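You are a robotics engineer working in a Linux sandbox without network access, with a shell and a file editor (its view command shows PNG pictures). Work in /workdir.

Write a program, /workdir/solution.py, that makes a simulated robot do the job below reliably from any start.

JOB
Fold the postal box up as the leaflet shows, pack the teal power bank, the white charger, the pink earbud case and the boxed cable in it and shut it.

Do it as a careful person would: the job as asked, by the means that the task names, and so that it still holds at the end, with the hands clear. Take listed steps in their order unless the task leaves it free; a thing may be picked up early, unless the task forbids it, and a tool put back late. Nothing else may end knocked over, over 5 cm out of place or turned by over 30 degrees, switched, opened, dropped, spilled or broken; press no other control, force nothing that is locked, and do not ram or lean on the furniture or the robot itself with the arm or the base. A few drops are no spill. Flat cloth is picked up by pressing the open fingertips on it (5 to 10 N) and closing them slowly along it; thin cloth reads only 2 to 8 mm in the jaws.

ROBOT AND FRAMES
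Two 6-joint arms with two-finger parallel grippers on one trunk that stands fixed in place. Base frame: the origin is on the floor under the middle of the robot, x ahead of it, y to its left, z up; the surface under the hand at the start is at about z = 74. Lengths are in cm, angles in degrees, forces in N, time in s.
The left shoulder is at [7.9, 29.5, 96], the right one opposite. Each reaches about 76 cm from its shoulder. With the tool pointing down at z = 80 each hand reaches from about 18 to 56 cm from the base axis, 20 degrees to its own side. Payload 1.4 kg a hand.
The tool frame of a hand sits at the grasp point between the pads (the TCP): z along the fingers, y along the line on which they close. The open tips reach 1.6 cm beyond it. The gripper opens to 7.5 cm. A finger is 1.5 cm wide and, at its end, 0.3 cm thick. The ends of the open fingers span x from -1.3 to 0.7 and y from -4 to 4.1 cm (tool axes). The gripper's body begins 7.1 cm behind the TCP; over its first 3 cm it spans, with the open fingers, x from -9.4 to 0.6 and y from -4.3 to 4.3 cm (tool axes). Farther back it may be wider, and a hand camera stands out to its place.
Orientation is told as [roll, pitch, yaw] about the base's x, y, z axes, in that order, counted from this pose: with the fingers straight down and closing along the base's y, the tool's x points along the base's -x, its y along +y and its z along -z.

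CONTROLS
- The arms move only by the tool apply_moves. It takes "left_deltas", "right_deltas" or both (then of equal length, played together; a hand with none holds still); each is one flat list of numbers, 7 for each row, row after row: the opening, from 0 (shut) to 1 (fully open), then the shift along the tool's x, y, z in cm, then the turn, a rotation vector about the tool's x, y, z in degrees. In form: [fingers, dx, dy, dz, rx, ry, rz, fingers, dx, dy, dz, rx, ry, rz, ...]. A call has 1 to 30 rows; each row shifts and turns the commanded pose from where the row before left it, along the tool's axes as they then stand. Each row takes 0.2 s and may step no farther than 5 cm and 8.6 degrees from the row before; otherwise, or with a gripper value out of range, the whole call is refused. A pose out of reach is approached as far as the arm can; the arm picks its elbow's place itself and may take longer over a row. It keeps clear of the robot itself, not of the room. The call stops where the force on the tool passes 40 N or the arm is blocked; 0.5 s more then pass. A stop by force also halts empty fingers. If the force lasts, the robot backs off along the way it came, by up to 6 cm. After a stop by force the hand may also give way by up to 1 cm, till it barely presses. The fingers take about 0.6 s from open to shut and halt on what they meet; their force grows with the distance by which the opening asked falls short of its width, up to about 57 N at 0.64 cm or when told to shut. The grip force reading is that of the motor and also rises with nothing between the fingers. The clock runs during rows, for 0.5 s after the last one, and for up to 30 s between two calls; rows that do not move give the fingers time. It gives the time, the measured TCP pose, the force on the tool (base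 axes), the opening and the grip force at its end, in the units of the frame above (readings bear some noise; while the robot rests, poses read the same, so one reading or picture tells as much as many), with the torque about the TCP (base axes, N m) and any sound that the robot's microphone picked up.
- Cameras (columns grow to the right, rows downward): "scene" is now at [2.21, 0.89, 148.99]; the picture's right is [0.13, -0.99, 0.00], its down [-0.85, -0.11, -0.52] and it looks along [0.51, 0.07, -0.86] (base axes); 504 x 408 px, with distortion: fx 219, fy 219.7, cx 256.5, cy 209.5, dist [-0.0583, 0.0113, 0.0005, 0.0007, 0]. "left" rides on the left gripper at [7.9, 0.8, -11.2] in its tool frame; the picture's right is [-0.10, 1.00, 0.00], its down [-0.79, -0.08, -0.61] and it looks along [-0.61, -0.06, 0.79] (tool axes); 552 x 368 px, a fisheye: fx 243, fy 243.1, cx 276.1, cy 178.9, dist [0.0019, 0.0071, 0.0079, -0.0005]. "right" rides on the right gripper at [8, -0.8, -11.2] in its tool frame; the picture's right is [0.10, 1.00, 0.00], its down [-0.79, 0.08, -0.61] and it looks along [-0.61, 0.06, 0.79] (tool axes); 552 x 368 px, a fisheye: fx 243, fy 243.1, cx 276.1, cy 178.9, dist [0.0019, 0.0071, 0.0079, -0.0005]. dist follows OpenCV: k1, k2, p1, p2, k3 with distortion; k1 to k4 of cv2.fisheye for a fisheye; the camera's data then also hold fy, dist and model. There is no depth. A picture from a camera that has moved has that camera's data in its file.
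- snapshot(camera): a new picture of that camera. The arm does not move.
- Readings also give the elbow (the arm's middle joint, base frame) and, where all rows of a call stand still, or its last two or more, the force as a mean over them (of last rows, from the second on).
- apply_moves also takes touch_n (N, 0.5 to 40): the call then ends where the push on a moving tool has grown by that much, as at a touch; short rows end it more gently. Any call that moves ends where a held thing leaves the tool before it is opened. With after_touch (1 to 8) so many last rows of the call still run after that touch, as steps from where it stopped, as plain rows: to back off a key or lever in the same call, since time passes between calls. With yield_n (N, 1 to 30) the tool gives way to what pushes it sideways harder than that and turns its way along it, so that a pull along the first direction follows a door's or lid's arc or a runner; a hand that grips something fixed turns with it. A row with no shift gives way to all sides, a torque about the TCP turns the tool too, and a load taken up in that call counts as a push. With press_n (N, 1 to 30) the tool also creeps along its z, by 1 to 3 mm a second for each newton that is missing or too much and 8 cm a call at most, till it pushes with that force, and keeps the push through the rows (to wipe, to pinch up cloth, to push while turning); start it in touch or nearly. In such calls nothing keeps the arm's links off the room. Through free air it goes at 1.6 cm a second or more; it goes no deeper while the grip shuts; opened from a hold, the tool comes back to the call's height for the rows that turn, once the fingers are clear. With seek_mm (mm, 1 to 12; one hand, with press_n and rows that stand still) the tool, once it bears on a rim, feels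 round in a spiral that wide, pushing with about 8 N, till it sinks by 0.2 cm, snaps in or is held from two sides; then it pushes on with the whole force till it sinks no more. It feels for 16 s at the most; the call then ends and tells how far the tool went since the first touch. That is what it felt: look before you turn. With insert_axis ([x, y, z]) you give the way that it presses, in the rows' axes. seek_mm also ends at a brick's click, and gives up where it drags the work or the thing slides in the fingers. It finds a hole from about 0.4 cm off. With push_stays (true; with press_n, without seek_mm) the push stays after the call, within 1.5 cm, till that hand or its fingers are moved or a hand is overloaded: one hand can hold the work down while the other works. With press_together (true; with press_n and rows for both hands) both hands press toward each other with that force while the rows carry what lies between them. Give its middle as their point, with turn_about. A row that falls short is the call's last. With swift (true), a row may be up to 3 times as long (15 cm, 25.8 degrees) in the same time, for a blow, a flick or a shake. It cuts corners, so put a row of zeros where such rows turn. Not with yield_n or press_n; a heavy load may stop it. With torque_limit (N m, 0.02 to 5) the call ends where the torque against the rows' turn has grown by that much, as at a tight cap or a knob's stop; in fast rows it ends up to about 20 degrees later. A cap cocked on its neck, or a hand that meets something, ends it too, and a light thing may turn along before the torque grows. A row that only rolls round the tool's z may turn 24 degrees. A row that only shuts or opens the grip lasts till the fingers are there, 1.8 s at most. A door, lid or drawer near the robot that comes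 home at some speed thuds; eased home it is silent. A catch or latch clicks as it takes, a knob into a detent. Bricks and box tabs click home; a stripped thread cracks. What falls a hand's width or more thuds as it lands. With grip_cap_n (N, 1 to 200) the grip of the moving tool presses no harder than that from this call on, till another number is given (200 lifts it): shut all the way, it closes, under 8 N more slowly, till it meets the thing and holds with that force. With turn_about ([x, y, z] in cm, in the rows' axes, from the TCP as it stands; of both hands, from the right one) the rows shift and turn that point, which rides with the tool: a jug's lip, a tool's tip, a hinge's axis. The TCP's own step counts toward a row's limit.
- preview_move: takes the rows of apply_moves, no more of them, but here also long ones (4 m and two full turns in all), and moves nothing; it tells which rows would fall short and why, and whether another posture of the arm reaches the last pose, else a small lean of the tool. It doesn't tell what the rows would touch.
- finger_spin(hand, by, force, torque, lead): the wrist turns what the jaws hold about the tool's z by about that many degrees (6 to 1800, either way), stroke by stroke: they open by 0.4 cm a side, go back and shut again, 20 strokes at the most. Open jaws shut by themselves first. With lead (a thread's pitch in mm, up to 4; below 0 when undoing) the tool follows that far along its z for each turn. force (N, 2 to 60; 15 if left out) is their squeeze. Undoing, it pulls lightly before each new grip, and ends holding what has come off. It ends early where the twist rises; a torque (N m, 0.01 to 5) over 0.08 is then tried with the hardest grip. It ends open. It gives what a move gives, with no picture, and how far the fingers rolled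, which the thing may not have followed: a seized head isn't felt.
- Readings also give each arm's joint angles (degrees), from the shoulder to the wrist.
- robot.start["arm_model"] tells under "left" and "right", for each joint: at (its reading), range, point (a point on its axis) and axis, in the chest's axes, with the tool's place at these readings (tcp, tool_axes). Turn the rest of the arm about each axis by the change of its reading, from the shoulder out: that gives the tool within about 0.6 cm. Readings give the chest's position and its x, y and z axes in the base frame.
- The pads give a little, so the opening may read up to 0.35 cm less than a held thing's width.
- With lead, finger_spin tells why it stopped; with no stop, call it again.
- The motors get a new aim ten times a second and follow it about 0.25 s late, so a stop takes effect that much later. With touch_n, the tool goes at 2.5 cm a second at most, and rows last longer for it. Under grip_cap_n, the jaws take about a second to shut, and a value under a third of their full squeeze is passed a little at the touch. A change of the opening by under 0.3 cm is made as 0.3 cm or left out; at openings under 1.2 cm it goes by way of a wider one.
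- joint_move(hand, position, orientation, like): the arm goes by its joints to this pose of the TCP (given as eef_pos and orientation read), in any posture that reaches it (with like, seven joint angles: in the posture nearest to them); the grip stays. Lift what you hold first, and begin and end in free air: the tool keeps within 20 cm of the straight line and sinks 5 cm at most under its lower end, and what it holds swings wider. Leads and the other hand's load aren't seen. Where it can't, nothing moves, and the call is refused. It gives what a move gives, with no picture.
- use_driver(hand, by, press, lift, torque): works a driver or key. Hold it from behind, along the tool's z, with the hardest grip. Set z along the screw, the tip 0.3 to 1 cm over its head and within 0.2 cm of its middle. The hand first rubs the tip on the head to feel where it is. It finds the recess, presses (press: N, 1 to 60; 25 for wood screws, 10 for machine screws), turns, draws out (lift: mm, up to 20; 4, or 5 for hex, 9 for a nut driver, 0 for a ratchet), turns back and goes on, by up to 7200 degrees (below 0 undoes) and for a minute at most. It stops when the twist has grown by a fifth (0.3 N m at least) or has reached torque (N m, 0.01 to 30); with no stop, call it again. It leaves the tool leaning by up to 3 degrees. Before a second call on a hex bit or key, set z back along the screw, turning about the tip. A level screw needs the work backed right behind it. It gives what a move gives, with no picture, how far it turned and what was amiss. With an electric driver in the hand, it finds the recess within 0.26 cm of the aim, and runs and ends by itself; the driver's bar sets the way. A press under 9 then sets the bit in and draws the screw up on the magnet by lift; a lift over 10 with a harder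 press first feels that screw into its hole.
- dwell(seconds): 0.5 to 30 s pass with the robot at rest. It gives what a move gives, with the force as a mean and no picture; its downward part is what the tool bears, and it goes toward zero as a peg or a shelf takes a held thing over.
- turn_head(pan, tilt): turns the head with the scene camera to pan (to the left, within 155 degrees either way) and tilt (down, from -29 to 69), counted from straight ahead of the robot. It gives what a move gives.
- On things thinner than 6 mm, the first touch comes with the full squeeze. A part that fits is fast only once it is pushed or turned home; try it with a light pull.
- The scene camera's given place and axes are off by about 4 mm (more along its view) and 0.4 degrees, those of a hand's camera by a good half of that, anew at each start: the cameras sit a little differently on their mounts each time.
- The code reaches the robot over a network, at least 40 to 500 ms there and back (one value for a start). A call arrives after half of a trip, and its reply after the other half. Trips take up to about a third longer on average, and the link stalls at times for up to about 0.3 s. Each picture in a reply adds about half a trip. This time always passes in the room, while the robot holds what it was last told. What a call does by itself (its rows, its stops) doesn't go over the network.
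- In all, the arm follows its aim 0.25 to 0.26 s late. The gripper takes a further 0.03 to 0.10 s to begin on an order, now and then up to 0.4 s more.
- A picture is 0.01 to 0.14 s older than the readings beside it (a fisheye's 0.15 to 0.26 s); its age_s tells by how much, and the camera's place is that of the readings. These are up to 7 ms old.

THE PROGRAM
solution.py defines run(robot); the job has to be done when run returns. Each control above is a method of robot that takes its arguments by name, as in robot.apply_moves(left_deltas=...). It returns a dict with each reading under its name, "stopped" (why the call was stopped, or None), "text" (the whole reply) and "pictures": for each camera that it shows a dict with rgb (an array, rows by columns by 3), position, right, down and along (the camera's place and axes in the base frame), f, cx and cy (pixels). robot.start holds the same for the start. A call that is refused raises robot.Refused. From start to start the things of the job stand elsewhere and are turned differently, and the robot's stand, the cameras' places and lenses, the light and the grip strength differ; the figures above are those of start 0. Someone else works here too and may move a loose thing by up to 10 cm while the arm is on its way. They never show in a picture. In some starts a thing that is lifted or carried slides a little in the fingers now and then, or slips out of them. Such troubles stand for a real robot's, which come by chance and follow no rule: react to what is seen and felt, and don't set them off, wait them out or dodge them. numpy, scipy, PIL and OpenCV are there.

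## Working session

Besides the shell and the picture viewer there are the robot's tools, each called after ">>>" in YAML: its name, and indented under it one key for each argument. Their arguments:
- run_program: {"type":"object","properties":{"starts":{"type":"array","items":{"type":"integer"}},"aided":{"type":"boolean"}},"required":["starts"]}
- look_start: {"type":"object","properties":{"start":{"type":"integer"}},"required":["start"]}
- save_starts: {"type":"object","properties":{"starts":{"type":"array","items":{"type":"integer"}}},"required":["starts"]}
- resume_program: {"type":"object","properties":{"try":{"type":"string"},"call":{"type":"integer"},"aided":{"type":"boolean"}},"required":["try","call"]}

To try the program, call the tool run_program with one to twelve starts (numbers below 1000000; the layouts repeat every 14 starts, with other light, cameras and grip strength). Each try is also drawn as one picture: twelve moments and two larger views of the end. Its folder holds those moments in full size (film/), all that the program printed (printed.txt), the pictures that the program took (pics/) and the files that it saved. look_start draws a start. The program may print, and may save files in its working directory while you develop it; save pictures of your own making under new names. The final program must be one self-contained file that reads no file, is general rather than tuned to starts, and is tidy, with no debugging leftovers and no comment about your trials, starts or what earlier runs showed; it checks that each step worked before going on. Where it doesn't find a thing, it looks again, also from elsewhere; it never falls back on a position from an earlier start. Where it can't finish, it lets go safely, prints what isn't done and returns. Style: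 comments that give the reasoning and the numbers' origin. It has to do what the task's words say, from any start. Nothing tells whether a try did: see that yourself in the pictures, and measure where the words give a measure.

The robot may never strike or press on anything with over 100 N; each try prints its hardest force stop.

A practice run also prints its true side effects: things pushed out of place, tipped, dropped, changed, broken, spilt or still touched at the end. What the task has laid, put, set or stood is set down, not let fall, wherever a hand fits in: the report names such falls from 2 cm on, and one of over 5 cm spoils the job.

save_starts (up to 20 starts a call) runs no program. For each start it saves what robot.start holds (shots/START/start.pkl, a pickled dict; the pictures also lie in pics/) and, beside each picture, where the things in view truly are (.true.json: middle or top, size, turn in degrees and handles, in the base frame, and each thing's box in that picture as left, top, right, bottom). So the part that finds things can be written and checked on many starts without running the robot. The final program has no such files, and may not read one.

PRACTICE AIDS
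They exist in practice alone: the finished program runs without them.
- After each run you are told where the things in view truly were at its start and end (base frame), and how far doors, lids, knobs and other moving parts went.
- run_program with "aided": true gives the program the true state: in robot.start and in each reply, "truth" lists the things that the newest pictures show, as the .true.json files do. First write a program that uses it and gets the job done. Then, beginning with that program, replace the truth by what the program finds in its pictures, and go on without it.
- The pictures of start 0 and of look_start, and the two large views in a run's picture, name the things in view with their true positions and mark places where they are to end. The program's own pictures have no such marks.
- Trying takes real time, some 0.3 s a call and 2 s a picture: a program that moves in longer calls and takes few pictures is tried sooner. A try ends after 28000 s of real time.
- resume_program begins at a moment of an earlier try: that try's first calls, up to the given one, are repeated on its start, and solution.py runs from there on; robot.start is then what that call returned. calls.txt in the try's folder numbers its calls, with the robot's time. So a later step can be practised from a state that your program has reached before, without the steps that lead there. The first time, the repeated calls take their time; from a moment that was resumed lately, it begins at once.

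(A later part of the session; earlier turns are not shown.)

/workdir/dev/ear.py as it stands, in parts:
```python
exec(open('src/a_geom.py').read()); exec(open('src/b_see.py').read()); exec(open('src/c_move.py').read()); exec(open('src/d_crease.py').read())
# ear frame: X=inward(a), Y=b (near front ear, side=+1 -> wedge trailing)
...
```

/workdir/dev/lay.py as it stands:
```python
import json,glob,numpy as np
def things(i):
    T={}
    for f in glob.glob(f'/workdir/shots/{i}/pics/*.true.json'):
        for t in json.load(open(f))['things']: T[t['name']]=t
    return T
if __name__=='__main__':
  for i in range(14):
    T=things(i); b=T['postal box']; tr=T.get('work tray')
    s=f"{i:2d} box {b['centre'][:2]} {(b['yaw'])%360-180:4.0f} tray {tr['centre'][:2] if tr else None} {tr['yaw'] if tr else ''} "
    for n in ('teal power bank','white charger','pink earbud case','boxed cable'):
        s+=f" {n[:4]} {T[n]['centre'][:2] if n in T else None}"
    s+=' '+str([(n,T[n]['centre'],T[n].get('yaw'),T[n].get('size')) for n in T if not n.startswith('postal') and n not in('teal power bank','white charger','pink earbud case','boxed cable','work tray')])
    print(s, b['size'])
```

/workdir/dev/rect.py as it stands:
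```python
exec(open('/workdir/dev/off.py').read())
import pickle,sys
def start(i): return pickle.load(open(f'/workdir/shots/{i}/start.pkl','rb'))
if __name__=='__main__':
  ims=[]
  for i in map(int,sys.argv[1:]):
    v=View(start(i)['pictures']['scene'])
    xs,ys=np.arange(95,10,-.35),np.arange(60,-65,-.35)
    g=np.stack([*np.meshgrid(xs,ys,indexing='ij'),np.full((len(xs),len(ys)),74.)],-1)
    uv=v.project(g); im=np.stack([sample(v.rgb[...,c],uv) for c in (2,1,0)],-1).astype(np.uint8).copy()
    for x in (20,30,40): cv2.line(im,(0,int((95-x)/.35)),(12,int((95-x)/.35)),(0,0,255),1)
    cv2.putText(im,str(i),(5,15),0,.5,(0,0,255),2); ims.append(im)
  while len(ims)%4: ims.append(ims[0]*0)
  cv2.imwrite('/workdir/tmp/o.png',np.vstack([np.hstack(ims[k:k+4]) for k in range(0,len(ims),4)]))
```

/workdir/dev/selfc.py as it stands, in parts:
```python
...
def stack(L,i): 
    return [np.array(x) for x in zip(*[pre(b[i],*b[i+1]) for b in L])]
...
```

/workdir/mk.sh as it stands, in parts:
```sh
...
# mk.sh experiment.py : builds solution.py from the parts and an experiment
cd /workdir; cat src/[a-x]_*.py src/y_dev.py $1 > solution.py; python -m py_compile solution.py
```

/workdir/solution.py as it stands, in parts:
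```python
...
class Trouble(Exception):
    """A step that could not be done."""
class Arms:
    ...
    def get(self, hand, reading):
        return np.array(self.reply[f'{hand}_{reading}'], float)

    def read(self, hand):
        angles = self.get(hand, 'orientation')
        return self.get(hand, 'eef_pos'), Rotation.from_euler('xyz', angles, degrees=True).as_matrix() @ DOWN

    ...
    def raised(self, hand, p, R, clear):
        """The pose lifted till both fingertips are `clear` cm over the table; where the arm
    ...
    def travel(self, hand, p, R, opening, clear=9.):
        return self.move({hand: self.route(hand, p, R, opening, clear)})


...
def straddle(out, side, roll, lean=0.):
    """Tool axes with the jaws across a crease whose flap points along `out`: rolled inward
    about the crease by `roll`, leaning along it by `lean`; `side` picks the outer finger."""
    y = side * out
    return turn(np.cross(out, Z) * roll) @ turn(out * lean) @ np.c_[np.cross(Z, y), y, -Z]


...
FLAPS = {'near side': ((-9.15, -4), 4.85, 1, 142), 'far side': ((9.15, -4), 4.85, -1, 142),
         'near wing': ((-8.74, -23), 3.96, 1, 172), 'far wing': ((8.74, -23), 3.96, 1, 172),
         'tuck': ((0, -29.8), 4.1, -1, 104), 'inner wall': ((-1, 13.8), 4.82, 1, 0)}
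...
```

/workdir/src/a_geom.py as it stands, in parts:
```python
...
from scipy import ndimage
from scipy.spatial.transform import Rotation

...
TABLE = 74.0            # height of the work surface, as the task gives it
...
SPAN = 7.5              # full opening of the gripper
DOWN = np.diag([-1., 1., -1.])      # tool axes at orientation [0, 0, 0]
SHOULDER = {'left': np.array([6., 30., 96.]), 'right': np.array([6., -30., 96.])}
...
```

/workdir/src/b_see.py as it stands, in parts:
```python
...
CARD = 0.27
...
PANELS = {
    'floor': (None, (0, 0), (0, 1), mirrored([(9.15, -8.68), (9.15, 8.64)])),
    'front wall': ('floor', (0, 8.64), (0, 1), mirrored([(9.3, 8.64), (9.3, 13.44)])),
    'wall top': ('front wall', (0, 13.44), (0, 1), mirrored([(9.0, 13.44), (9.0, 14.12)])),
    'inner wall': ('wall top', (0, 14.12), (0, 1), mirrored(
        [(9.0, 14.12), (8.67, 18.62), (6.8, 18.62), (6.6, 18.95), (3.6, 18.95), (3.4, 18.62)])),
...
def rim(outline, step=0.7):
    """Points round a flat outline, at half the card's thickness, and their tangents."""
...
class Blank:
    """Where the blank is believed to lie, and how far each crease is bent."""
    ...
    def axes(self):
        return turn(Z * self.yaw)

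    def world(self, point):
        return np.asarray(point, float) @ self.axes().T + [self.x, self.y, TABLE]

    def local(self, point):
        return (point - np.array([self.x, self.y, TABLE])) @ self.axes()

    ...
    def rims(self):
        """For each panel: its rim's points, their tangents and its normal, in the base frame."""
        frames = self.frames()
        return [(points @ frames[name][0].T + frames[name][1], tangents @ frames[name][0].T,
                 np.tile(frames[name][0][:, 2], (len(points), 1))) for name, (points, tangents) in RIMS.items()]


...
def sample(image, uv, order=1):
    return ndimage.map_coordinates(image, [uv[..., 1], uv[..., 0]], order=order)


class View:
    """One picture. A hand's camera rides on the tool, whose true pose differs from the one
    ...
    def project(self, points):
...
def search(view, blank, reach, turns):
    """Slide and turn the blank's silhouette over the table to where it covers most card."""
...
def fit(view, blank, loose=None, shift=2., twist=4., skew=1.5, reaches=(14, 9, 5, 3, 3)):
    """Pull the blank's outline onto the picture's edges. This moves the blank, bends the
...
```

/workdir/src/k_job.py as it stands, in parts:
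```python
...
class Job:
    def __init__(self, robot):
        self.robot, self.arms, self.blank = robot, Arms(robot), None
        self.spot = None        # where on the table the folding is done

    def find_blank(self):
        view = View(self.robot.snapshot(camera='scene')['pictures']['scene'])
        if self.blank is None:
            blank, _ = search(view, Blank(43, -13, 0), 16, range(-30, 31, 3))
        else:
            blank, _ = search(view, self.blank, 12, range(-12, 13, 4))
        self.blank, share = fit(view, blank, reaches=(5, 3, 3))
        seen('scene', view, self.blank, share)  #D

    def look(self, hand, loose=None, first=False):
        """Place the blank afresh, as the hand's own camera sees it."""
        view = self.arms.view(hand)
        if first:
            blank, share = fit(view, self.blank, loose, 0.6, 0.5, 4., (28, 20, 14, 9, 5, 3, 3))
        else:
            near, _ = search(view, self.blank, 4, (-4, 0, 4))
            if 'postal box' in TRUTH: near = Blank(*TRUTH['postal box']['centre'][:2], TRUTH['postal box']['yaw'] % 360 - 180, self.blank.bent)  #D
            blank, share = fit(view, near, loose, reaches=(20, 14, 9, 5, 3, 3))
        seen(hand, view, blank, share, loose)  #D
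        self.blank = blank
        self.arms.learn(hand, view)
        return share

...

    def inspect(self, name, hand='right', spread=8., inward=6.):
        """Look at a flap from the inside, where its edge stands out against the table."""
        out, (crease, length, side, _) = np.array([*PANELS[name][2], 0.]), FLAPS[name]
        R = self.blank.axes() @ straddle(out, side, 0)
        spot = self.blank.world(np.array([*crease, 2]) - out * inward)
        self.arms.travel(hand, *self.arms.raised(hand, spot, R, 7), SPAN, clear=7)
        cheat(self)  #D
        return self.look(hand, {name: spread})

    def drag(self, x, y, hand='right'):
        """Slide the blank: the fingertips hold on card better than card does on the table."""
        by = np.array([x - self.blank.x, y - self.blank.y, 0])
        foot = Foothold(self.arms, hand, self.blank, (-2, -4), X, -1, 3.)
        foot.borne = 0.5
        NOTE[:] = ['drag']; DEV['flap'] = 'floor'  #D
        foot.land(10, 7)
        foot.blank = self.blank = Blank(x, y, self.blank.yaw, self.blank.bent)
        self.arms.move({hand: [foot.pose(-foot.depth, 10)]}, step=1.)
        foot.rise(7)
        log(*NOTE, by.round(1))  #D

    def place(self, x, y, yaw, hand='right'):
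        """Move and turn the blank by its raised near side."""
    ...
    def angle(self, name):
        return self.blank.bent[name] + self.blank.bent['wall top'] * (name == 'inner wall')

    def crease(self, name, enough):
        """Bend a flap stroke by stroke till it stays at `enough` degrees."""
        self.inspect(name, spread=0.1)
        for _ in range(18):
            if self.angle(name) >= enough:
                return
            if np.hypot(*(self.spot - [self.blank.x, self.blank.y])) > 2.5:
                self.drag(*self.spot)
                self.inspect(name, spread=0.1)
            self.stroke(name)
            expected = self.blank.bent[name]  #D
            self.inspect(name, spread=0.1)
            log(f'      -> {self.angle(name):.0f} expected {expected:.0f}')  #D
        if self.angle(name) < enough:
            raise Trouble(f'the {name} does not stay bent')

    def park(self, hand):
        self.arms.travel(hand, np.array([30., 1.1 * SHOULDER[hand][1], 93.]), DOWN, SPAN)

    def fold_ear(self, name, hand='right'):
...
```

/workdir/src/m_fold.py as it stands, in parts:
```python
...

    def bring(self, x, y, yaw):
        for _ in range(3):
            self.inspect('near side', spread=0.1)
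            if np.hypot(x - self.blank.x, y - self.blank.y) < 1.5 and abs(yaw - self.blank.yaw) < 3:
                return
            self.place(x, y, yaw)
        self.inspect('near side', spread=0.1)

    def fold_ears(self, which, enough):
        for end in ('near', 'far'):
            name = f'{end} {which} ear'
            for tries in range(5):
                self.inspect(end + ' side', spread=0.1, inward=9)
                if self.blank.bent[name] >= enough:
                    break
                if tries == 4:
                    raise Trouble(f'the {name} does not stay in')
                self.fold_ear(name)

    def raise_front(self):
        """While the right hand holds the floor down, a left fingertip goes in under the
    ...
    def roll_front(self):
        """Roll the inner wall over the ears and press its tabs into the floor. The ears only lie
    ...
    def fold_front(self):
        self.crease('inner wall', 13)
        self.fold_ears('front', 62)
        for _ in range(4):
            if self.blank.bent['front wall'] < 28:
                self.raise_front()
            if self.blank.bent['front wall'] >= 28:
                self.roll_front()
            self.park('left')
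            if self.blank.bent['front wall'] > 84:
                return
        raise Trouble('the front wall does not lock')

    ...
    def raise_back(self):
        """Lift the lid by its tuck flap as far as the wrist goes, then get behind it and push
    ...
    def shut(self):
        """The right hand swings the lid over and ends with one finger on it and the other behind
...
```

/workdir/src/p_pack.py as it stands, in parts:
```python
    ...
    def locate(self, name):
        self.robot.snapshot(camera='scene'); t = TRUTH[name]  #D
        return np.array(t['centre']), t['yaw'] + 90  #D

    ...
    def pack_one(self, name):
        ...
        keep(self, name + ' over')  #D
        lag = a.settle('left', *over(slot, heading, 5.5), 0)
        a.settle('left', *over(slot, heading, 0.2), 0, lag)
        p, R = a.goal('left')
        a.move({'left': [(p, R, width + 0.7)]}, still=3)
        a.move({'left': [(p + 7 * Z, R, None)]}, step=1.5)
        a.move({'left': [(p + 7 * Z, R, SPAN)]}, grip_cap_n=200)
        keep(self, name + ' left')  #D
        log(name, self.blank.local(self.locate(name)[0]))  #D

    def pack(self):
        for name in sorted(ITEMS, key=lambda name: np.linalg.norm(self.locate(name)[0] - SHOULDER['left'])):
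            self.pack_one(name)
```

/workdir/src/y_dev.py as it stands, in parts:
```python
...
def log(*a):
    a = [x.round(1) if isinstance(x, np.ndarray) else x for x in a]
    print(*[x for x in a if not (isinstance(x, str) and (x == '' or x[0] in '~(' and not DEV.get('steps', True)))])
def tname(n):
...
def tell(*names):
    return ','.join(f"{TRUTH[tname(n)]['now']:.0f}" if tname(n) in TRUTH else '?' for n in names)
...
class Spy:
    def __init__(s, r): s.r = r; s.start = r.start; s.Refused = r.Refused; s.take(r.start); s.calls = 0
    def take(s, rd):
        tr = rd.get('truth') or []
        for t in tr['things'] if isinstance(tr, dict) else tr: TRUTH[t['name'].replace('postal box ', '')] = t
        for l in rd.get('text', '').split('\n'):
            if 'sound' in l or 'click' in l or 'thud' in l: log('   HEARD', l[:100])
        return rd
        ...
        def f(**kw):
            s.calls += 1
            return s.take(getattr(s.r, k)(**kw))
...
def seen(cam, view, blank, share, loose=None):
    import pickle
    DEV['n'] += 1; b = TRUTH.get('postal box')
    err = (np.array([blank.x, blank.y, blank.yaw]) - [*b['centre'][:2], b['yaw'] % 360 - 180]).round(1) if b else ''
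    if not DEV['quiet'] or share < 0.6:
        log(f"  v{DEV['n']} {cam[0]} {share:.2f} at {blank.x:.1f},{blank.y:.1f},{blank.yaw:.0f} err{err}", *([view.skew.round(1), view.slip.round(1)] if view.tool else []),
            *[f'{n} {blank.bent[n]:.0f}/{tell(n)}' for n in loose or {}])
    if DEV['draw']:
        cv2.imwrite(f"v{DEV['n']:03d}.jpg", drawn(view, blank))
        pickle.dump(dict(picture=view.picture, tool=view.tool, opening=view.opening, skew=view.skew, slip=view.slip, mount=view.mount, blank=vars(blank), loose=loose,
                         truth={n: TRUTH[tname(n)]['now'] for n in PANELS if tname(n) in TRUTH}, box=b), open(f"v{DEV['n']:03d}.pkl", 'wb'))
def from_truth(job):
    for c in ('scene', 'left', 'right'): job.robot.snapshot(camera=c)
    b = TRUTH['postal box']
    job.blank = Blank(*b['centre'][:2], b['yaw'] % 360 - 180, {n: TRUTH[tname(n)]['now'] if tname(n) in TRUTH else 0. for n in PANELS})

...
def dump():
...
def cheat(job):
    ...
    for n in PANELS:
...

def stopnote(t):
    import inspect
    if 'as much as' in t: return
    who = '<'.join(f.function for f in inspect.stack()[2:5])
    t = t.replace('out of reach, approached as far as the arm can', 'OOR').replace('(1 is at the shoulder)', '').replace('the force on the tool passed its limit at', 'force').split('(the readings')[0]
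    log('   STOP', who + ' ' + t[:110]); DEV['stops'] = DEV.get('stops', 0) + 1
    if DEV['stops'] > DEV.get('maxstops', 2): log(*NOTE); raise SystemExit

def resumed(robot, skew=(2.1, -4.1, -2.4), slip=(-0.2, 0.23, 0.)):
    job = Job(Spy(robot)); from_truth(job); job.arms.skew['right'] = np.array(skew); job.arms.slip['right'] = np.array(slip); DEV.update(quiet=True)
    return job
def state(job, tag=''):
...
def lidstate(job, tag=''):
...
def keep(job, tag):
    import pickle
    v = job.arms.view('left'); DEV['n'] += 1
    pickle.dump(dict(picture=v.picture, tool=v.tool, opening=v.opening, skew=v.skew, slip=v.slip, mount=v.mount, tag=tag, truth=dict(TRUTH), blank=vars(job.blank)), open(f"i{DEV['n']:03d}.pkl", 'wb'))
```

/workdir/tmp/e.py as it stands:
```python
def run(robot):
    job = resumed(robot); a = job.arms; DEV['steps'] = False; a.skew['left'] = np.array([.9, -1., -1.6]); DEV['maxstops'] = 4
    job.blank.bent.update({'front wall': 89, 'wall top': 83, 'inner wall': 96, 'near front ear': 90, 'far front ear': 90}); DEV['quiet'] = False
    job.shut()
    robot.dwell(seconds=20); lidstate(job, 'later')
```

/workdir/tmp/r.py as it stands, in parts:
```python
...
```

```bash
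cd /workdir; echo $PYTHONPATH; sed -i '1i import sys; sys.path.insert(0,"/workdir/dev")' tmp/a.py; python tmp/a.py
```

```text
0 edge 21.8 0.73 second 0.44 teal [ 70 153 152] whit [244 245 242] pink [240 172 195] boxe [204 179  84] tray [ 82 135 183] table [195 190 165]
1 edge 19.0 1.20 second 0.07 teal [ 69 125 131] whit [204 204 203] pink [191 130 153] boxe [196 165  78] tray [ 60 100 146] table [157 151 134]
2 edge 18.8 1.08 second 0.03 teal [ 82 146 151] whit [232 229 230] pink [222 146 173] boxe [226 188  85] tray [ 69 117 165] table [179 168 152]
3 edge 27.0 0.57 second 0.51 teal [ 87 146 145] whit [227 229 225] pink [224 169 184] boxe [227 200  96] tray [ 74 121 162] table [154 132 128]
4 edge 27.5 0.87 second 0.46 teal [ 52 122 122] whit [210 208 199] pink [193 126 144] boxe [172 137  59] tray [ 64 105 146] table [162 153 131]
5 edge 22.8 0.75 second 0.48 teal [ 58 136 138] whit [216 217 208] pink [37 29 27] boxe [230 189  67] tray [ 80 122 163] table [184 179 155]
6 edge 32.0 0.55 second 0.39 teal [ 75 143 147] whit [240 236 234] pink [228 148 173] boxe [242 199  78] tray [ 78 126 177] table [193 183 162]
7 edge 21.8 0.87 second 0.42 teal [ 66 125 131] whit [207 212 210] pink [200 140 162] boxe [202 169  67] tray [ 62 107 156] table [166 162 145]
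8 edge 23.0 0.82 second 0.37 teal [ 69 143 144] whit [231 228 219] pink [223 144 163] boxe [230 189  64] tray [ 73 119 163] table [194 182 158]
9 edge 27.5 0.63 second 0.63 teal [ 66 143 156] whit [214 217 224] pink [119  84 102] boxe [233 203 100] tray [ 71 121 181] table [173 171 166]
10 edge 31.5 0.56 second 0.51 teal [ 86 142 143] whit [212 212 208] pink [34 27 27] boxe [212 181  85] tray [ 73 117 162] table [174 160 140]
11 edge 27.2 0.66 second 0.50 teal [ 63 136 141] whit [234 228 224] pink [225 142 166] boxe [229 189  82] tray [ 74 116 165] table [186 174 158]
12 edge 23.0 0.67 second 0.42 teal [ 41 117 123] whit [187 184 186] pink [198 124 151] boxe [205 165  63] tray [ 68  94 125] table [159 148 137]
13 edge 20.0 1.33 second 0.06 teal [ 53 108 115] whit [175 174 175] pink [180 125 147] boxe [177 147  64] tray [ 62  92 137] table [126 122 115]
```

```bash
cd /workdir; python - <<'E'
s=open('src/k_job.py').read()
i=s.index("    def find_blank(self):"); j=s.index("    def look(self")
s=s[:i]+'''    def survey(self):
        """With the hands out of the way, find the blank, the table's edge and the tray."""
        self.park('left', 'right')
        view = View(self.robot.snapshot(camera='scene')['pictures']['scene'])
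        blank, _ = search(view, Blank(43, -13, 0), 16, range(-30, 31, 3))
        self.blank, share = fit(view, blank, reaches=(5, 3, 3))
        seen('scene', view, self.blank, share)  #D
        self.edge, self.tray = table_edge(view, self.blank), tray_outline(view)
        self.hover('near side', inward=11)
        self.look('right', first=True)

    def spot(self, x, y, yaw):
        """The place nearest to a wanted one where the box's floor is on the table and the
        card keeps 3 cm from the tray."""
        blank = Blank(max(x, self.edge + 7), y, yaw, self.blank.bent)
        while distance.cdist(np.vstack([rim[0] for rim in blank.rims()])[:, :2], self.tray).min() < 3:
            blank.y -= 0.5
        return blank.x, blank.y

'''+s[j:]
s=s.replace("        self.spot = None        # where on the table the folding is done\n","        self.edge, self.tray = None, None\n")
i=s.index("    def inspect(self"); j=s.index("    def drag(self")
s=s[:i]+'''    def hover(self, name, inward=6.):
        """Bring the right hand over the card inside of a flap, from where the flap's edge
        stands out against the table."""
        out, (crease, length, side, _) = np.array([*PANELS[name][2], 0.]), FLAPS[name]
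        R = self.blank.axes() @ straddle(out, side, 0)
        spot = self.blank.world(np.array([*crease, 2]) - out * inward)
        self.arms.travel('right', *self.arms.raised('right', spot, R, 7), SPAN, clear=7)

    def inspect(self, name, spread=8., inward=6.):
        self.hover(name, inward)
        cheat(self)  #D
        return self.look('right', {name: spread})

'''+s[j:]
s=s.replace('''            if np.hypot(*(self.spot - [self.blank.x, self.blank.y])) > 2.5:
                self.drag(*self.spot)
''','''            x, y = self.spot(max(39, self.edge + 11) if 'near' in name else 39, -14, self.blank.yaw)
            if np.hypot(x - self.blank.x, y - self.blank.y) > 2.5:
                self.drag(x, y)
''')
s=s.replace('''    def park(self, hand):
        self.arms.travel(hand, np.array([30., 1.1 * SHOULDER[hand][1], 93.]), DOWN, SPAN)
''','''    def park(self, *hands):
        for hand in hands:
            self.arms.travel(hand, np.array([30., 1.1 * SHOULDER[hand][1], 93.]), DOWN, SPAN)
''')
s=s.replace("            log(f'      -> {self.angle(name):.0f} expected {expected:.0f}')  #D\n","            log(f'      -> {self.angle(name):.0f} expected {expected:.0f}'); brief(f'{self.angle(name):.0f}')  #D\n")
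s=s.replace('''        self.inspect(name, spread=0.1)
        for _ in range(18):''','''        self.inspect(name, spread=0.1)
        stage(self, name)  #D
        for _ in range(18):''')
open('src/k_job.py','w').write(s)

s=open('src/m_fold.py').read()
s=s.replace('''    def bring(self, x, y, yaw):
        for _ in range(3):
''','''    def bring(self, x, y, yaw):
        stage(self, 'bring')  #D
        x, y = self.spot(x, y, yaw)
        for _ in range(3):
''')
s=s.replace("            self.place(x, y, yaw)\n","            self.place(x, y, yaw); brief('p')\n")
s=s.replace('''            name = f'{end} {which} ear'
''','''            name = f'{end} {which} ear'
            stage(self, name)  #D
''')
s=s.replace('''                if self.blank.bent[name] >= enough:
''','''                brief(f'{self.blank.bent[name]:.0f}')  #D
                if self.blank.bent[name] >= enough:
''')
s=s.replace('''            if self.blank.bent['front wall'] < 28:
                self.raise_front()
''','''            stage(self, 'front')  #D
            if self.blank.bent['front wall'] < 28:
                self.raise_front()
                brief(tell('front wall', 'wall top', 'inner wall', 'near front ear', 'far front ear'))  #D
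''')
s=s.replace('''                self.roll_front()
''','''                self.roll_front()
                brief(tell('front wall', 'wall top', 'inner wall'), 'clicks', self.arms.clicks)  #D
''')
open('src/m_fold.py','w').write(s)

s=open('src/a_geom.py').read()
s=s.replace("from scipy.spatial.transform","from scipy.spatial import distance\nfrom scipy.spatial.transform")
open('src/a_geom.py','w').write(s)

s=open('src/b_see.py').read()
s+='''

def table_edge(view, blank):
    """The x of the table's near edge: the last strong brightening on the way to the blank."""
    xs = np.arange(12, blank.x - 10, 0.25)
    light = sample(view.light, view.project(np.stack([*np.meshgrid(xs, np.arange(-30., 12), [TABLE], indexing='ij')], -1)[:, :, 0]))
    rise = np.median(light[6:] - light[:-6], axis=1)
    steps = np.flatnonzero((rise == ndimage.maximum_filter1d(rise, 15)) & (rise > 0.35))
    return xs[3 + steps[-1]] if len(steps) else blank.x - 14


def tray_outline(view):
    """Points round the blue tray."""
    grid = np.stack([*np.meshgrid(np.arange(20, 90, 0.5), np.arange(-10, 55, 0.5), [TABLE + 0.6], indexing='ij')], -1)[:, :, 0]
    red, green, blue = (sample(view.rgb[..., k], view.project(grid)) for k in range(3))
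    labels, count = ndimage.label(ndimage.binary_opening((blue > 1.6 * red) & (blue > 1.2 * green) & (green > 1.25 * red), iterations=1))
    if count == 0:
        raise Trouble('the tray is not to be seen')
    corners = cv2.boxPoints(cv2.minAreaRect(grid[labels == 1 + np.argmax(np.bincount(labels.ravel())[1:])][:, :2].astype(np.float32)))
    return np.linspace(corners, np.roll(corners, 1, axis=0), 30).reshape(-1, 2)
'''
open('src/b_see.py','w').write(s)

s=open('src/y_dev.py').read()
s=s.replace('''    print(*[x for x in a if not (isinstance(x, str) and (x == '' or x[0] in '~(' and not DEV.get('steps', True)))])''','''    a = [x for x in a if not (isinstance(x, str) and (x == '' or x[0] in '~(' and not DEV.get('steps', True)))]
    if DEV.get('loud', True): print(*a)
    with open('detail.txt', 'a') as f: print(*a, file=f)
def brief(*a):
    if not DEV.get('loud', True): print(*a, end=' ', flush=True)
def stage(job, name):
    log(f'== {name} call {job.robot.calls}'); brief(f"\\n[{''.join(w[0] for w in name.split()) if ' ' in name else name}@{job.robot.calls}]")''')
s=s.replace("    log('   STOP', who + ' ' + t[:110]);","    log('   STOP', who + ' ' + t[:110]); brief('STOP', who.split('<')[0], t[:40]);")
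s=s.replace("def resumed(robot, skew=(2.1, -4.1, -2.4), slip=(-0.2, 0.23, 0.)):\n    job = Job(Spy(robot)); from_truth(job); job.arms.skew['right'] = np.array(skew); job.arms.slip['right'] = np.array(slip); DEV.update(quiet=True)\n    return job",
'''def resumed(robot, run=None, call=None):
    job = Job(Spy(robot)); from_truth(job); DEV.update(quiet=True)
    job.robot.calls += call
    d = [d for d in STATES if d['calls'] <= call][-1]
    job.edge, job.tray = d['edge'], np.array(d['tray']); a = job.arms
    for h in SHOULDER: a.skew[h], a.slip[h], a.mounts[h] = np.array(d['skew'][h]), np.array(d['slip'][h]), [np.array(m) for m in d['mount'][h]]
    job.blank.bent = {**d['bent']}; cheat(job)
    return job
def savestate(job):
    import json; a = job.arms
    if job.edge is None: return
    with open('states.txt', 'a') as f: print(json.dumps(dict(calls=job.robot.calls, edge=job.edge, tray=job.tray[::3].round(1).tolist(), bent={k: round(float(v)) for k, v in job.blank.bent.items()},
        skew={h: a.skew[h].round(2).tolist() for h in SHOULDER}, slip={h: a.slip[h].round(2).tolist() for h in SHOULDER}, mount={h: [np.median(a.mounts[h], axis=0).round(2).tolist()] if a.mounts[h] else [] for h in SHOULDER})), file=f)''')
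s=s.replace("def stage(job, name):\n","def stage(job, name):\n    savestate(job)\n")
s=s.replace("pickle.dump(dict(picture=view.picture,","pickle.dump(dict(picture=small(view.picture), cam=cam, call=DEV['spy'].calls, who=callers(),")
s=s.replace("pickle.dump(dict(picture=v.picture,","pickle.dump(dict(picture=small(v.picture),")
s=s.replace("s.take(r.start); s.calls = 0","s.take(r.start); s.calls = 0; DEV['spy'] = s")
s+='''
def small(p):
    return {**p, 'rgb': cv2.imencode('.png', np.asarray(p['rgb'], np.uint8))[1]}
def callers():
    import inspect
    return [f.function for f in inspect.stack()[2:7]]
'''
open('src/y_dev.py','w').write(s)

open('src/t_run.py','w').write('''
    # ------------------------------------------------------------ the whole job

    def fold_sides(self):
        for name in ('near side', 'far side'):
            self.crease(name, 70)

    def fold_lid(self):
        self.bring(39, -13, -5)
        self.crease('tuck', 44)
        for name in ('near wing', 'far wing'):
            self.crease(name, 88)

    def fold_back(self):
        self.bring(39, -13, -5)
        self.fold_ears('back', 86)
        self.bring(37, -8, 0)
        stage(self, 'back')  #D
        self.raise_back()
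        brief(tell('back wall', 'lid', 'tuck', 'near wing', 'far wing', 'near back ear', 'far back ear'))  #D
''')
s=open('src/m_fold.py').read()
s=s.replace("        self.crease('inner wall', 13)\n","        self.bring(39, -13, -5)\n        self.crease('inner wall', 13)\n")
open('src/m_fold.py','w').write(s)
s=open('src/p_pack.py').read()
s=s.replace("        log(name, self.blank.local(self.locate(name)[0]))  #D","        log(name, self.blank.local(self.locate(name)[0])); brief(name[:4], (self.blank.local(self.locate(name)[0]) - [u, v, height / 2 + CARD]).round(1))  #D")
s=s.replace("    def pack(self):\n","    def pack(self):\n        stage(self, 'pack')  #D\n")
open('src/p_pack.py','w').write(s)
E
cat > tmp/full.py <<'E'
def run(robot):
    DEV.update(loud=False, steps=False, quiet=False, maxstops=6)
    job = Job(Spy(robot))
    try:
        job.survey(); brief(f'edge {job.edge}')
        job.fold_sides(); job.fold_front(); job.fold_lid(); job.fold_back(); job.pack()
        stage(job, 'shut'); job.shut(); job.park('left', 'right'); lidstate(job); brief(tell('back wall', 'lid', 'tuck'))
    except Trouble as e:
        brief('TROUBLE', e)
E
cat > rs.sh <<'E'
#!/bin/bash
# rs.sh runs/NNN_startS call : builds solution.py from tmp/e.py with the saved state of that try
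cd /workdir; python - "$1" "$2" <<'P'
import sys,json
S=[json.loads(l) for l in open(sys.argv[1]+'/states.txt')]; c=int(sys.argv[2])
S=[d for d in S if d['calls']<=c][-1:]
open('tmp/r.py','w').write(f'STATES = {S}\nCALL = {c}\n'+open('tmp/e.py').read())
P
./mk.sh tmp/r.py
E
chmod +x rs.sh; ./mk.sh tmp/full.py
```

```text
(no output)
```

>>> run_program:
  starts: [0,2,6]
  aided: true

```text
start 0: the program ran to its end; ended at 567 s after 571 calls; force stops 0; side effects: none; picture: runs/078_start0/film.png
truly, at the start (base frame, cm): postal box middle [42.1, -12.9, 74.1], turned 176.0 degrees; teal power bank middle [62.7, 11.8, 75.7], turned 148.0 degrees; postal box inside top [42.0, -13.1, 74.3], turned 176.0 degrees; white charger middle [55.9, 16.0, 75.7], turned 148.0 degrees; pink earbud case middle [49.6, 20.0, 75.7], turned 148.0 degrees; boxed cable middle [42.8, 24.2, 75.6], turned 148.0 degrees; postal box right side middle [30.5, -12.1, 74.1], turned to 0.0 degrees (shut 90.0, open 0.0); postal box right front ear middle [31.3, -0.9, 74.1], turned to -0.0 degrees (shut 90.0, open 0.0); postal box front wall middle [42.8, -1.8, 74.1], turned to -0.0 degrees (shut 90.0, open 0.0); postal box wall top middle [43.0, 0.9, 74.1], turned to -0.0 degrees (shut 90.0, open 0.0); postal box inner wall middle [43.2, 3.6, 74.1], turned to 0.0 degrees (shut 90.0, open 0.0); postal box right back ear middle [29.8, -23.1, 74.1], turned to 0.0 degrees (shut 90.0, open 0.0); postal box back wall middle [41.3, -23.9, 74.1], turned to -0.0 degrees (shut 90.0, open 0.0); work tray middle [52.9, 18.4, 74.3], turned 148.0 degrees; postal box left side middle [53.6, -13.7, 74.1], turned to 0.0 degrees (shut 90.0, open 0.0); postal box left front ear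 middle [54.4, -2.5, 74.1], turned to -0.0 degrees (shut 90.0, open 0.0)
truly, at the end (base frame, cm): postal box middle [46.8, -12.3, 74.2], turned -160.0 degrees; teal power bank middle [62.7, 11.8, 75.7], turned 148.0 degrees; postal box inside top [46.9, -12.4, 74.3], turned -160.0 degrees; white charger middle [55.9, 16.0, 75.7], turned 148.0 degrees; pink earbud case middle [49.6, 20.0, 75.7], turned 148.0 degrees; boxed cable middle [42.8, 24.2, 75.6], turned 148.0 degrees; postal box left front ear middle [52.8, 1.9, 76.1], turned to -1.8 degrees (shut 90.0, open 0.0); postal box front wall middle [43.0, -1.9, 74.2], turned to 0.2 degrees (shut 90.0, open 0.0); postal box wall top middle [42.1, 0.7, 74.3], turned to 19.7 degrees (shut 90.0, open 0.0); postal box inner wall middle [41.2, 3.1, 75.2], turned to 0.2 degrees (shut 90.0, open 0.0); postal box left side middle [56.6, -8.7, 76.2], turned to 57.9 degrees (shut 90.0, open 0.0); postal box right front ear middle [36.2, -6.5, 77.7], turned to 75.4 degrees (shut 90.0, open 0.0); work tray middle [52.9, 18.4, 74.3], turned 148.0 degrees; postal box right side middle [37.0, -15.8, 76.3], turned to 59.1 degrees (shut 90.0, open 0.0); postal box left back ear middle [60.4, -19.1, 76.2], turned to -0.7 degrees (shut 90.0, open 0.0); postal box back wall middle [50.6, -22.7, 74.2], turned to -0.3 degrees (shut 90.0, open 0.0)
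truly, parts that move: postal box right side turns from 90 (shut) to 0 (open) degrees: 0 at the start, 0 to 130.5 on the way, 59.1 at the end; postal box right front ear turns from 90 (shut) to 0 (open) degrees: -0 at the start, -4.2 to 148.6 on the way, 75.4 at the end; postal box front wall turns from 90 (shut) to 0 (open) degrees: -0 at the start, -4.6 to 0.6 on the way, 0.2 at the end; postal box wall top turns from 90 (shut) to 0 (open) degrees: -0 at the start, -0.1 to 55 on the way, 19.7 at the end; postal box inner wall turns from 90 (shut) to 0 (open) degrees: 0 at the start, -1.4 to 14.2 on the way, 0.2 at the end; postal box right back ear turns from 90 (shut) to 0 (open) degrees: 0 at the start, 0 to 0.1 on the way, 0.1 at the end; postal box back wall turns from 90 (shut) to 0 (open) degrees: -0 at the start, -0.3 to 1 on the way, -0.3 at the end; postal box left side turns from 90 (shut) to 0 (open) degrees: 0 at the start, 0 to 136.8 on the way, 57.9 at the end
edge 21.5 
[ns@11] 9 25 37 73 
[fs@148] 5 14 26 34 77 
[bring@298] p 
[iw@319] 0 3 5 6 6 6 7 9 24 
[nfe@515] -0 0 75 
[ffe@562] -1 STOP land right hand OOR: row 2 (row 2: the arm ca STOP land right hand OOR: row 2 (row 2: the arm ca STOP bear right hand OOR: row 1 (row 1: the arm ca TROUBLE the hand was stopped

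start 2: the program ran to its end; ended at 657 s after 632 calls; force stops 2, the hardest at 40 N; side effects: return box is still touched; return box front is still touched; return box inner is still touched; picture: runs/078_start2/film.png
truly, at the start (base frame, cm): postal box middle [35.9, -11.2, 74.1], turned -159.0 degrees; teal power bank middle [39.8, 27.6, 75.7], turned -26.0 degrees; postal box inside top [36.0, -11.4, 74.3], turned -159.0 degrees; white charger middle [47.0, 24.1, 75.7], turned -26.0 degrees; pink earbud case middle [53.6, 20.8, 75.7], turned -26.0 degrees; boxed cable middle [60.8, 17.3, 75.6], turned -26.0 degrees; postal box front wall middle [31.8, -0.9, 74.1], turned to -0.0 degrees (shut 90.0, open 0.0); postal box right front ear middle [21.0, -5.0, 74.1], turned to -0.0 degrees (shut 90.0, open 0.0); postal box wall top middle [30.8, 1.6, 74.1], turned to -0.0 degrees (shut 90.0, open 0.0); postal box inner wall middle [29.9, 4.1, 74.1], turned to 0.0 degrees (shut 90.0, open 0.0); postal box right side middle [25.1, -15.4, 74.1], turned to 0.0 degrees (shut 90.0, open 0.0); postal box left front ear middle [42.5, 3.5, 74.1], turned to -0.0 degrees (shut 90.0, open 0.0); postal box left side middle [46.7, -7.0, 74.1], turned to 0.0 degrees (shut 90.0, open 0.0); postal box right back ear middle [29.2, -25.7, 74.1], turned to 0.0 degrees (shut 90.0, open 0.0); postal box back wall middle [40.0, -21.5, 74.1], turned to -0.0 degrees (shut 90.0, open 0.0); postal box left back ear middle [50.7, -17.3, 74.1], turned to 0.0 degrees (shut 90.0, open 0.0)
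truly, at the end (base frame, cm): postal box middle [42.1, -17.4, 74.1], turned 177.0 degrees; teal power bank middle [39.8, 27.6, 75.7], turned -26.0 degrees; postal box inside top [42.1, -17.6, 74.3], turned 177.0 degrees; white charger middle [47.0, 24.1, 75.7], turned -26.0 degrees; pink earbud case middle [53.6, 20.8, 75.7], turned -26.0 degrees; boxed cable middle [60.8, 17.3, 75.6], turned -26.0 degrees; postal box inner wall middle [42.5, -10.3, 76.7], turned to 61.6 degrees (shut 90.0, open 0.0); postal box front wall middle [42.5, -8.7, 76.6], turned to 88.7 degrees (shut 90.0, open 0.0); postal box right front ear middle [36.3, -8.8, 76.6], turned to 89.6 degrees (shut 90.0, open 0.0); postal box wall top middle [42.5, -9.0, 78.9], turned to 96.2 degrees (shut 90.0, open 0.0); postal box right side middle [32.9, -17.0, 76.6], turned to 89.9 degrees (shut 90.0, open 0.0); postal box right back ear middle [32.4, -28.0, 76.5], turned to -0.1 degrees (shut 90.0, open 0.0); postal box back wall middle [41.5, -28.5, 74.2], turned to 0.3 degrees (shut 90.0, open 0.0); postal box left side middle [51.2, -17.9, 76.6], turned to 89.9 degrees (shut 90.0, open 0.0); postal box right lid wing middle [30.4, -38.8, 74.2], turned to 0.4 degrees (shut 90.0, open 0.0); postal box left back ear middle [50.6, -28.9, 76.5], turned to -0.1 degrees (shut 90.0, open 0.0)
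truly, parts that move: postal box front wall turns from 90 (shut) to 0 (open) degrees: -0 at the start, -2.6 to 91.2 on the way, 88.7 at the end; postal box right front ear turns from 90 (shut) to 0 (open) degrees: -0 at the start, -5.1 to 141.7 on the way, 89.6 at the end; postal box wall top turns from 90 (shut) to 0 (open) degrees: -0 at the start, -0 to 98.4 on the way, 96.2 at the end; postal box inner wall turns from 90 (shut) to 0 (open) degrees: 0 at the start, -1.4 to 61.7 on the way, 61.6 at the end; postal box right side turns from 90 (shut) to 0 (open) degrees: 0 at the start, 0 to 129.6 on the way, 89.9 at the end; postal box left front ear turns from 90 (shut) to 0 (open) degrees: -0 at the start, -0.2 to 142.5 on the way, 89.6 at the end; postal box left side turns from 90 (shut) to 0 (open) degrees: 0 at the start, 0 to 129.9 on the way, 89.9 at the end; postal box right back ear turns from 90 (shut) to 0 (open) degrees: 0 at the start, -0.1 to 0.3 on the way, -0.1 at the end
edge 18.75 
[ns@11] 5 13 26 37 73 
[fs@172] 12 24 37 72 
[bring@297] p 
[iw@318] 5 10 21 
[nfe@400] -0 -0 75 
[ffe@448] -0 STOP land right hand OOR: row 3 (row 3: the arm ca 74 
[front@475] STOP raise_front stopped in row 4 (left hand): force 40 N 4,23,1,74,74 
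[front@502] STOP raise_front stopped in row 3 (left hand): force 40 N 6,23,1,74,73 
[front@535] 44,22,1,74,74 STOP roll_front left hand OOR: row 2 (row 2: the arm can STOP roll_front left hand OOR: row 1 (row 1: the arm can STOP roll_front left hand OOR: row 1 (row 1: the arm can STOP roll_front left hand OOR: row 1 (row 1: the arm can

start 6: the program ran to its end; ended at 1475 s after 1219 calls; force stops 5, the hardest at 75 N; side effects: none; picture: runs/078_start6/film.png
truly, at the start (base frame, cm): postal box middle [45.8, -15.0, 74.1], turned -178.0 degrees; teal power bank middle [52.9, 14.8, 75.7], turned 5.0 degrees; postal box inside top [45.8, -15.2, 74.3], turned -178.0 degrees; white charger middle [60.8, 15.6, 75.7], turned 5.0 degrees; pink earbud case middle [68.2, 16.1, 75.7], turned 5.0 degrees; boxed cable middle [76.2, 16.8, 75.6], turned 5.0 degrees; postal box right side middle [34.2, -15.5, 74.1], turned to 0.0 degrees (shut 90.0, open 0.0); postal box right front ear middle [33.8, -4.3, 74.1], turned to -0.0 degrees (shut 90.0, open 0.0); postal box right back ear middle [34.7, -26.5, 74.1], turned to 0.0 degrees (shut 90.0, open 0.0); postal box front wall middle [45.4, -4.0, 74.1], turned to -0.0 degrees (shut 90.0, open 0.0); postal box wall top middle [45.2, -1.2, 74.1], turned to -0.0 degrees (shut 90.0, open 0.0); postal box inner wall middle [45.1, 1.5, 74.1], turned to 0.0 degrees (shut 90.0, open 0.0); postal box back wall middle [46.2, -26.1, 74.1], turned to -0.0 degrees (shut 90.0, open 0.0); postal box right lid wing middle [36.1, -37.4, 74.1], turned to 0.0 degrees (shut 90.0, open 0.0); postal box left side middle [57.3, -14.6, 74.1], turned to 0.0 degrees (shut 90.0, open 0.0); postal box left front ear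 middle [56.9, -3.4, 74.1], turned to -0.0 degrees (shut 90.0, open 0.0)
truly, at the end (base frame, cm): postal box middle [42.0, -14.7, 74.1], turned -162.0 degrees; teal power bank middle [52.9, 14.8, 75.7], turned 5.0 degrees; postal box inside top [42.1, -14.9, 74.3], turned -162.0 degrees; white charger middle [60.8, 15.6, 75.7], turned 5.0 degrees; pink earbud case middle [68.2, 16.1, 75.7], turned 5.0 degrees; boxed cable middle [76.2, 16.8, 75.6], turned 5.0 degrees; postal box back wall middle [45.4, -25.3, 74.2], turned to 0.0 degrees (shut 90.0, open 0.0); postal box right side middle [32.7, -17.7, 76.5], turned to 72.8 degrees (shut 90.0, open 0.0); postal box left side middle [52.9, -11.2, 74.9], turned to 18.1 degrees (shut 90.0, open 0.0); postal box right back ear middle [36.0, -28.2, 76.4], turned to -0.3 degrees (shut 90.0, open 0.0); postal box left back ear middle [56.3, -21.7, 74.9], turned to 0.9 degrees (shut 90.0, open 0.0); postal box front wall middle [38.7, -4.2, 74.2], turned to 0.2 degrees (shut 90.0, open 0.0); postal box wall top middle [37.8, -1.6, 74.2], turned to -0.0 degrees (shut 90.0, open 0.0); postal box right front ear middle [29.2, -7.0, 76.4], turned to -0.3 degrees (shut 90.0, open 0.0); postal box left front ear middle [49.5, -0.5, 74.9], turned to 0.5 degrees (shut 90.0, open 0.0); postal box lid middle [48.6, -35.3, 74.2], turned to -0.0 degrees (shut 90.0, open 0.0)
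truly, parts that move: postal box right side turns from 90 (shut) to 0 (open) degrees: 0 at the start, 0 to 132.5 on the way, 72.8 at the end; postal box right front ear turns from 90 (shut) to 0 (open) degrees: -0 at the start, -0.8 to 0.5 on the way, -0.3 at the end; postal box right back ear turns from 90 (shut) to 0 (open) degrees: 0 at the start, -0.7 to 2.2 on the way, -0.3 at the end; postal box front wall turns from 90 (shut) to 0 (open) degrees: -0 at the start, -0 to 1 on the way, 0.2 at the end; postal box wall top turns from 90 (shut) to 0 (open) degrees: -0 at the start, -0.2 to -0 on the way, -0 at the end; postal box inner wall turns from 90 (shut) to 0 (open) degrees: 0 at the start, -0.2 to 0 on the way, -0.1 at the end; postal box back wall turns from 90 (shut) to 0 (open) degrees: -0 at the start, -0 to 3.8 on the way, 0 at the end; postal box right lid wing turns from 90 (shut) to 0 (open) degrees: 0 at the start, 0 to 1.6 on the way, 0.6 at the end
edge 31.75 
[ns@11] 6 7 10 STOP leave stopped in row 2 (right hand): force 75  31 STOP bear stopped in row 1 (right hand): force 40  15 35 STOP bear stopped in row 1 (right hand): force 40  62 STOP leave stopped in row 3 (right hand): force 40  68 75 
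[fs@339] 6 16 30 39 STOP bear stopped in row 1 (right hand): force 42  65 19 18 18 18 18 18 18 18 18 18 18 18 18 TROUBLE the far side does not stay bent
```

```bash
cd /workdir; for s in 0 2 6; do d=runs/078_start$s; echo $d; ls -l --time-style=full-iso $d/v001.pkl $(ls $d/v0*.pkl | tail -1) $d/printed.txt $d/film.png | awk '{print $7,$9}'; ls $d/pics | wc -l; grep -c snapshot $d/calls.txt; done; ls -l --time-style=full-iso -d runs/07[0-7]* runs/06[5-9]* | awk '{print $7,$9}'; head -30 runs/078_start0/calls.txt | cut -c1-150; nproc; uptime
```

```text
runs/078_start0
00:00:00.000000000 runs/078_start0/film.png
21:29:16.466487923 runs/078_start0/printed.txt
21:17:05.502737878 runs/078_start0/v001.pkl
21:29:13.455586670 runs/078_start0/v030.pkl
178
86
runs/078_start2
00:00:00.000000000 runs/078_start2/film.png
21:31:10.596882046 runs/078_start2/printed.txt
21:17:05.305956127 runs/078_start2/v001.pkl
21:30:20.188995321 runs/078_start2/v036.pkl
254
124
runs/078_start6
00:00:00.000000000 runs/078_start6/film.png
21:42:33.772937081 runs/078_start6/printed.txt
21:17:05.352763850 runs/078_start6/v001.pkl
21:42:33.772937081 runs/078_start6/v047.pkl
280
137
19:29:41.440556904 runs/065_start0
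19:41:48.704587579 runs/066_start0
19:47:21.872601631 runs/067_start0
19:52:32.544614735 runs/068_start0
19:56:19.788624320 runs/069_start0
20:00:19.572634433 runs/070_start0
20:06:57.016651197 runs/071_start0
20:31:42.124713836 runs/072_start0
20:49:00.844757648 runs/073_start0
20:59:00.976782960 runs/074_start0
21:04:11.440796055 runs/075_start0
21:08:47.192807686 runs/076_start0
21:12:32.060817171 runs/077_start0
1 1.6 s apply_moves
2 4.0 s apply_moves
3 4.1 s snapshot
4 7.6 s apply_moves
5 8.7 s dwell
6 8.8 s snapshot
7 10.2 s apply_moves
8 10.3 s snapshot
9 10.5 s snapshot
10 11.7 s dwell
11 11.8 s snapshot
12 13.7 s apply_moves
13 15.1 s apply_moves
14 16.9 s apply_moves
15 18.3 s apply_moves
16 19.8 s apply_moves
17 21.5 s apply_moves
18 21.6 s snapshot
19 21.8 s snapshot
20 23.0 s dwell
21 23.1 s snapshot
22 24.7 s apply_moves
23 25.5 s apply_moves
24 27.3 s apply_moves
25 28.2 s apply_moves
26 29.0 s apply_moves
27 29.8 s apply_moves
28 30.7 s apply_moves
29 31.6 s apply_moves
30 32.4 s apply_moves
2
 21:43:33 up  9:42,  0 users,  load average: 0.20, 0.05, 0.02
```

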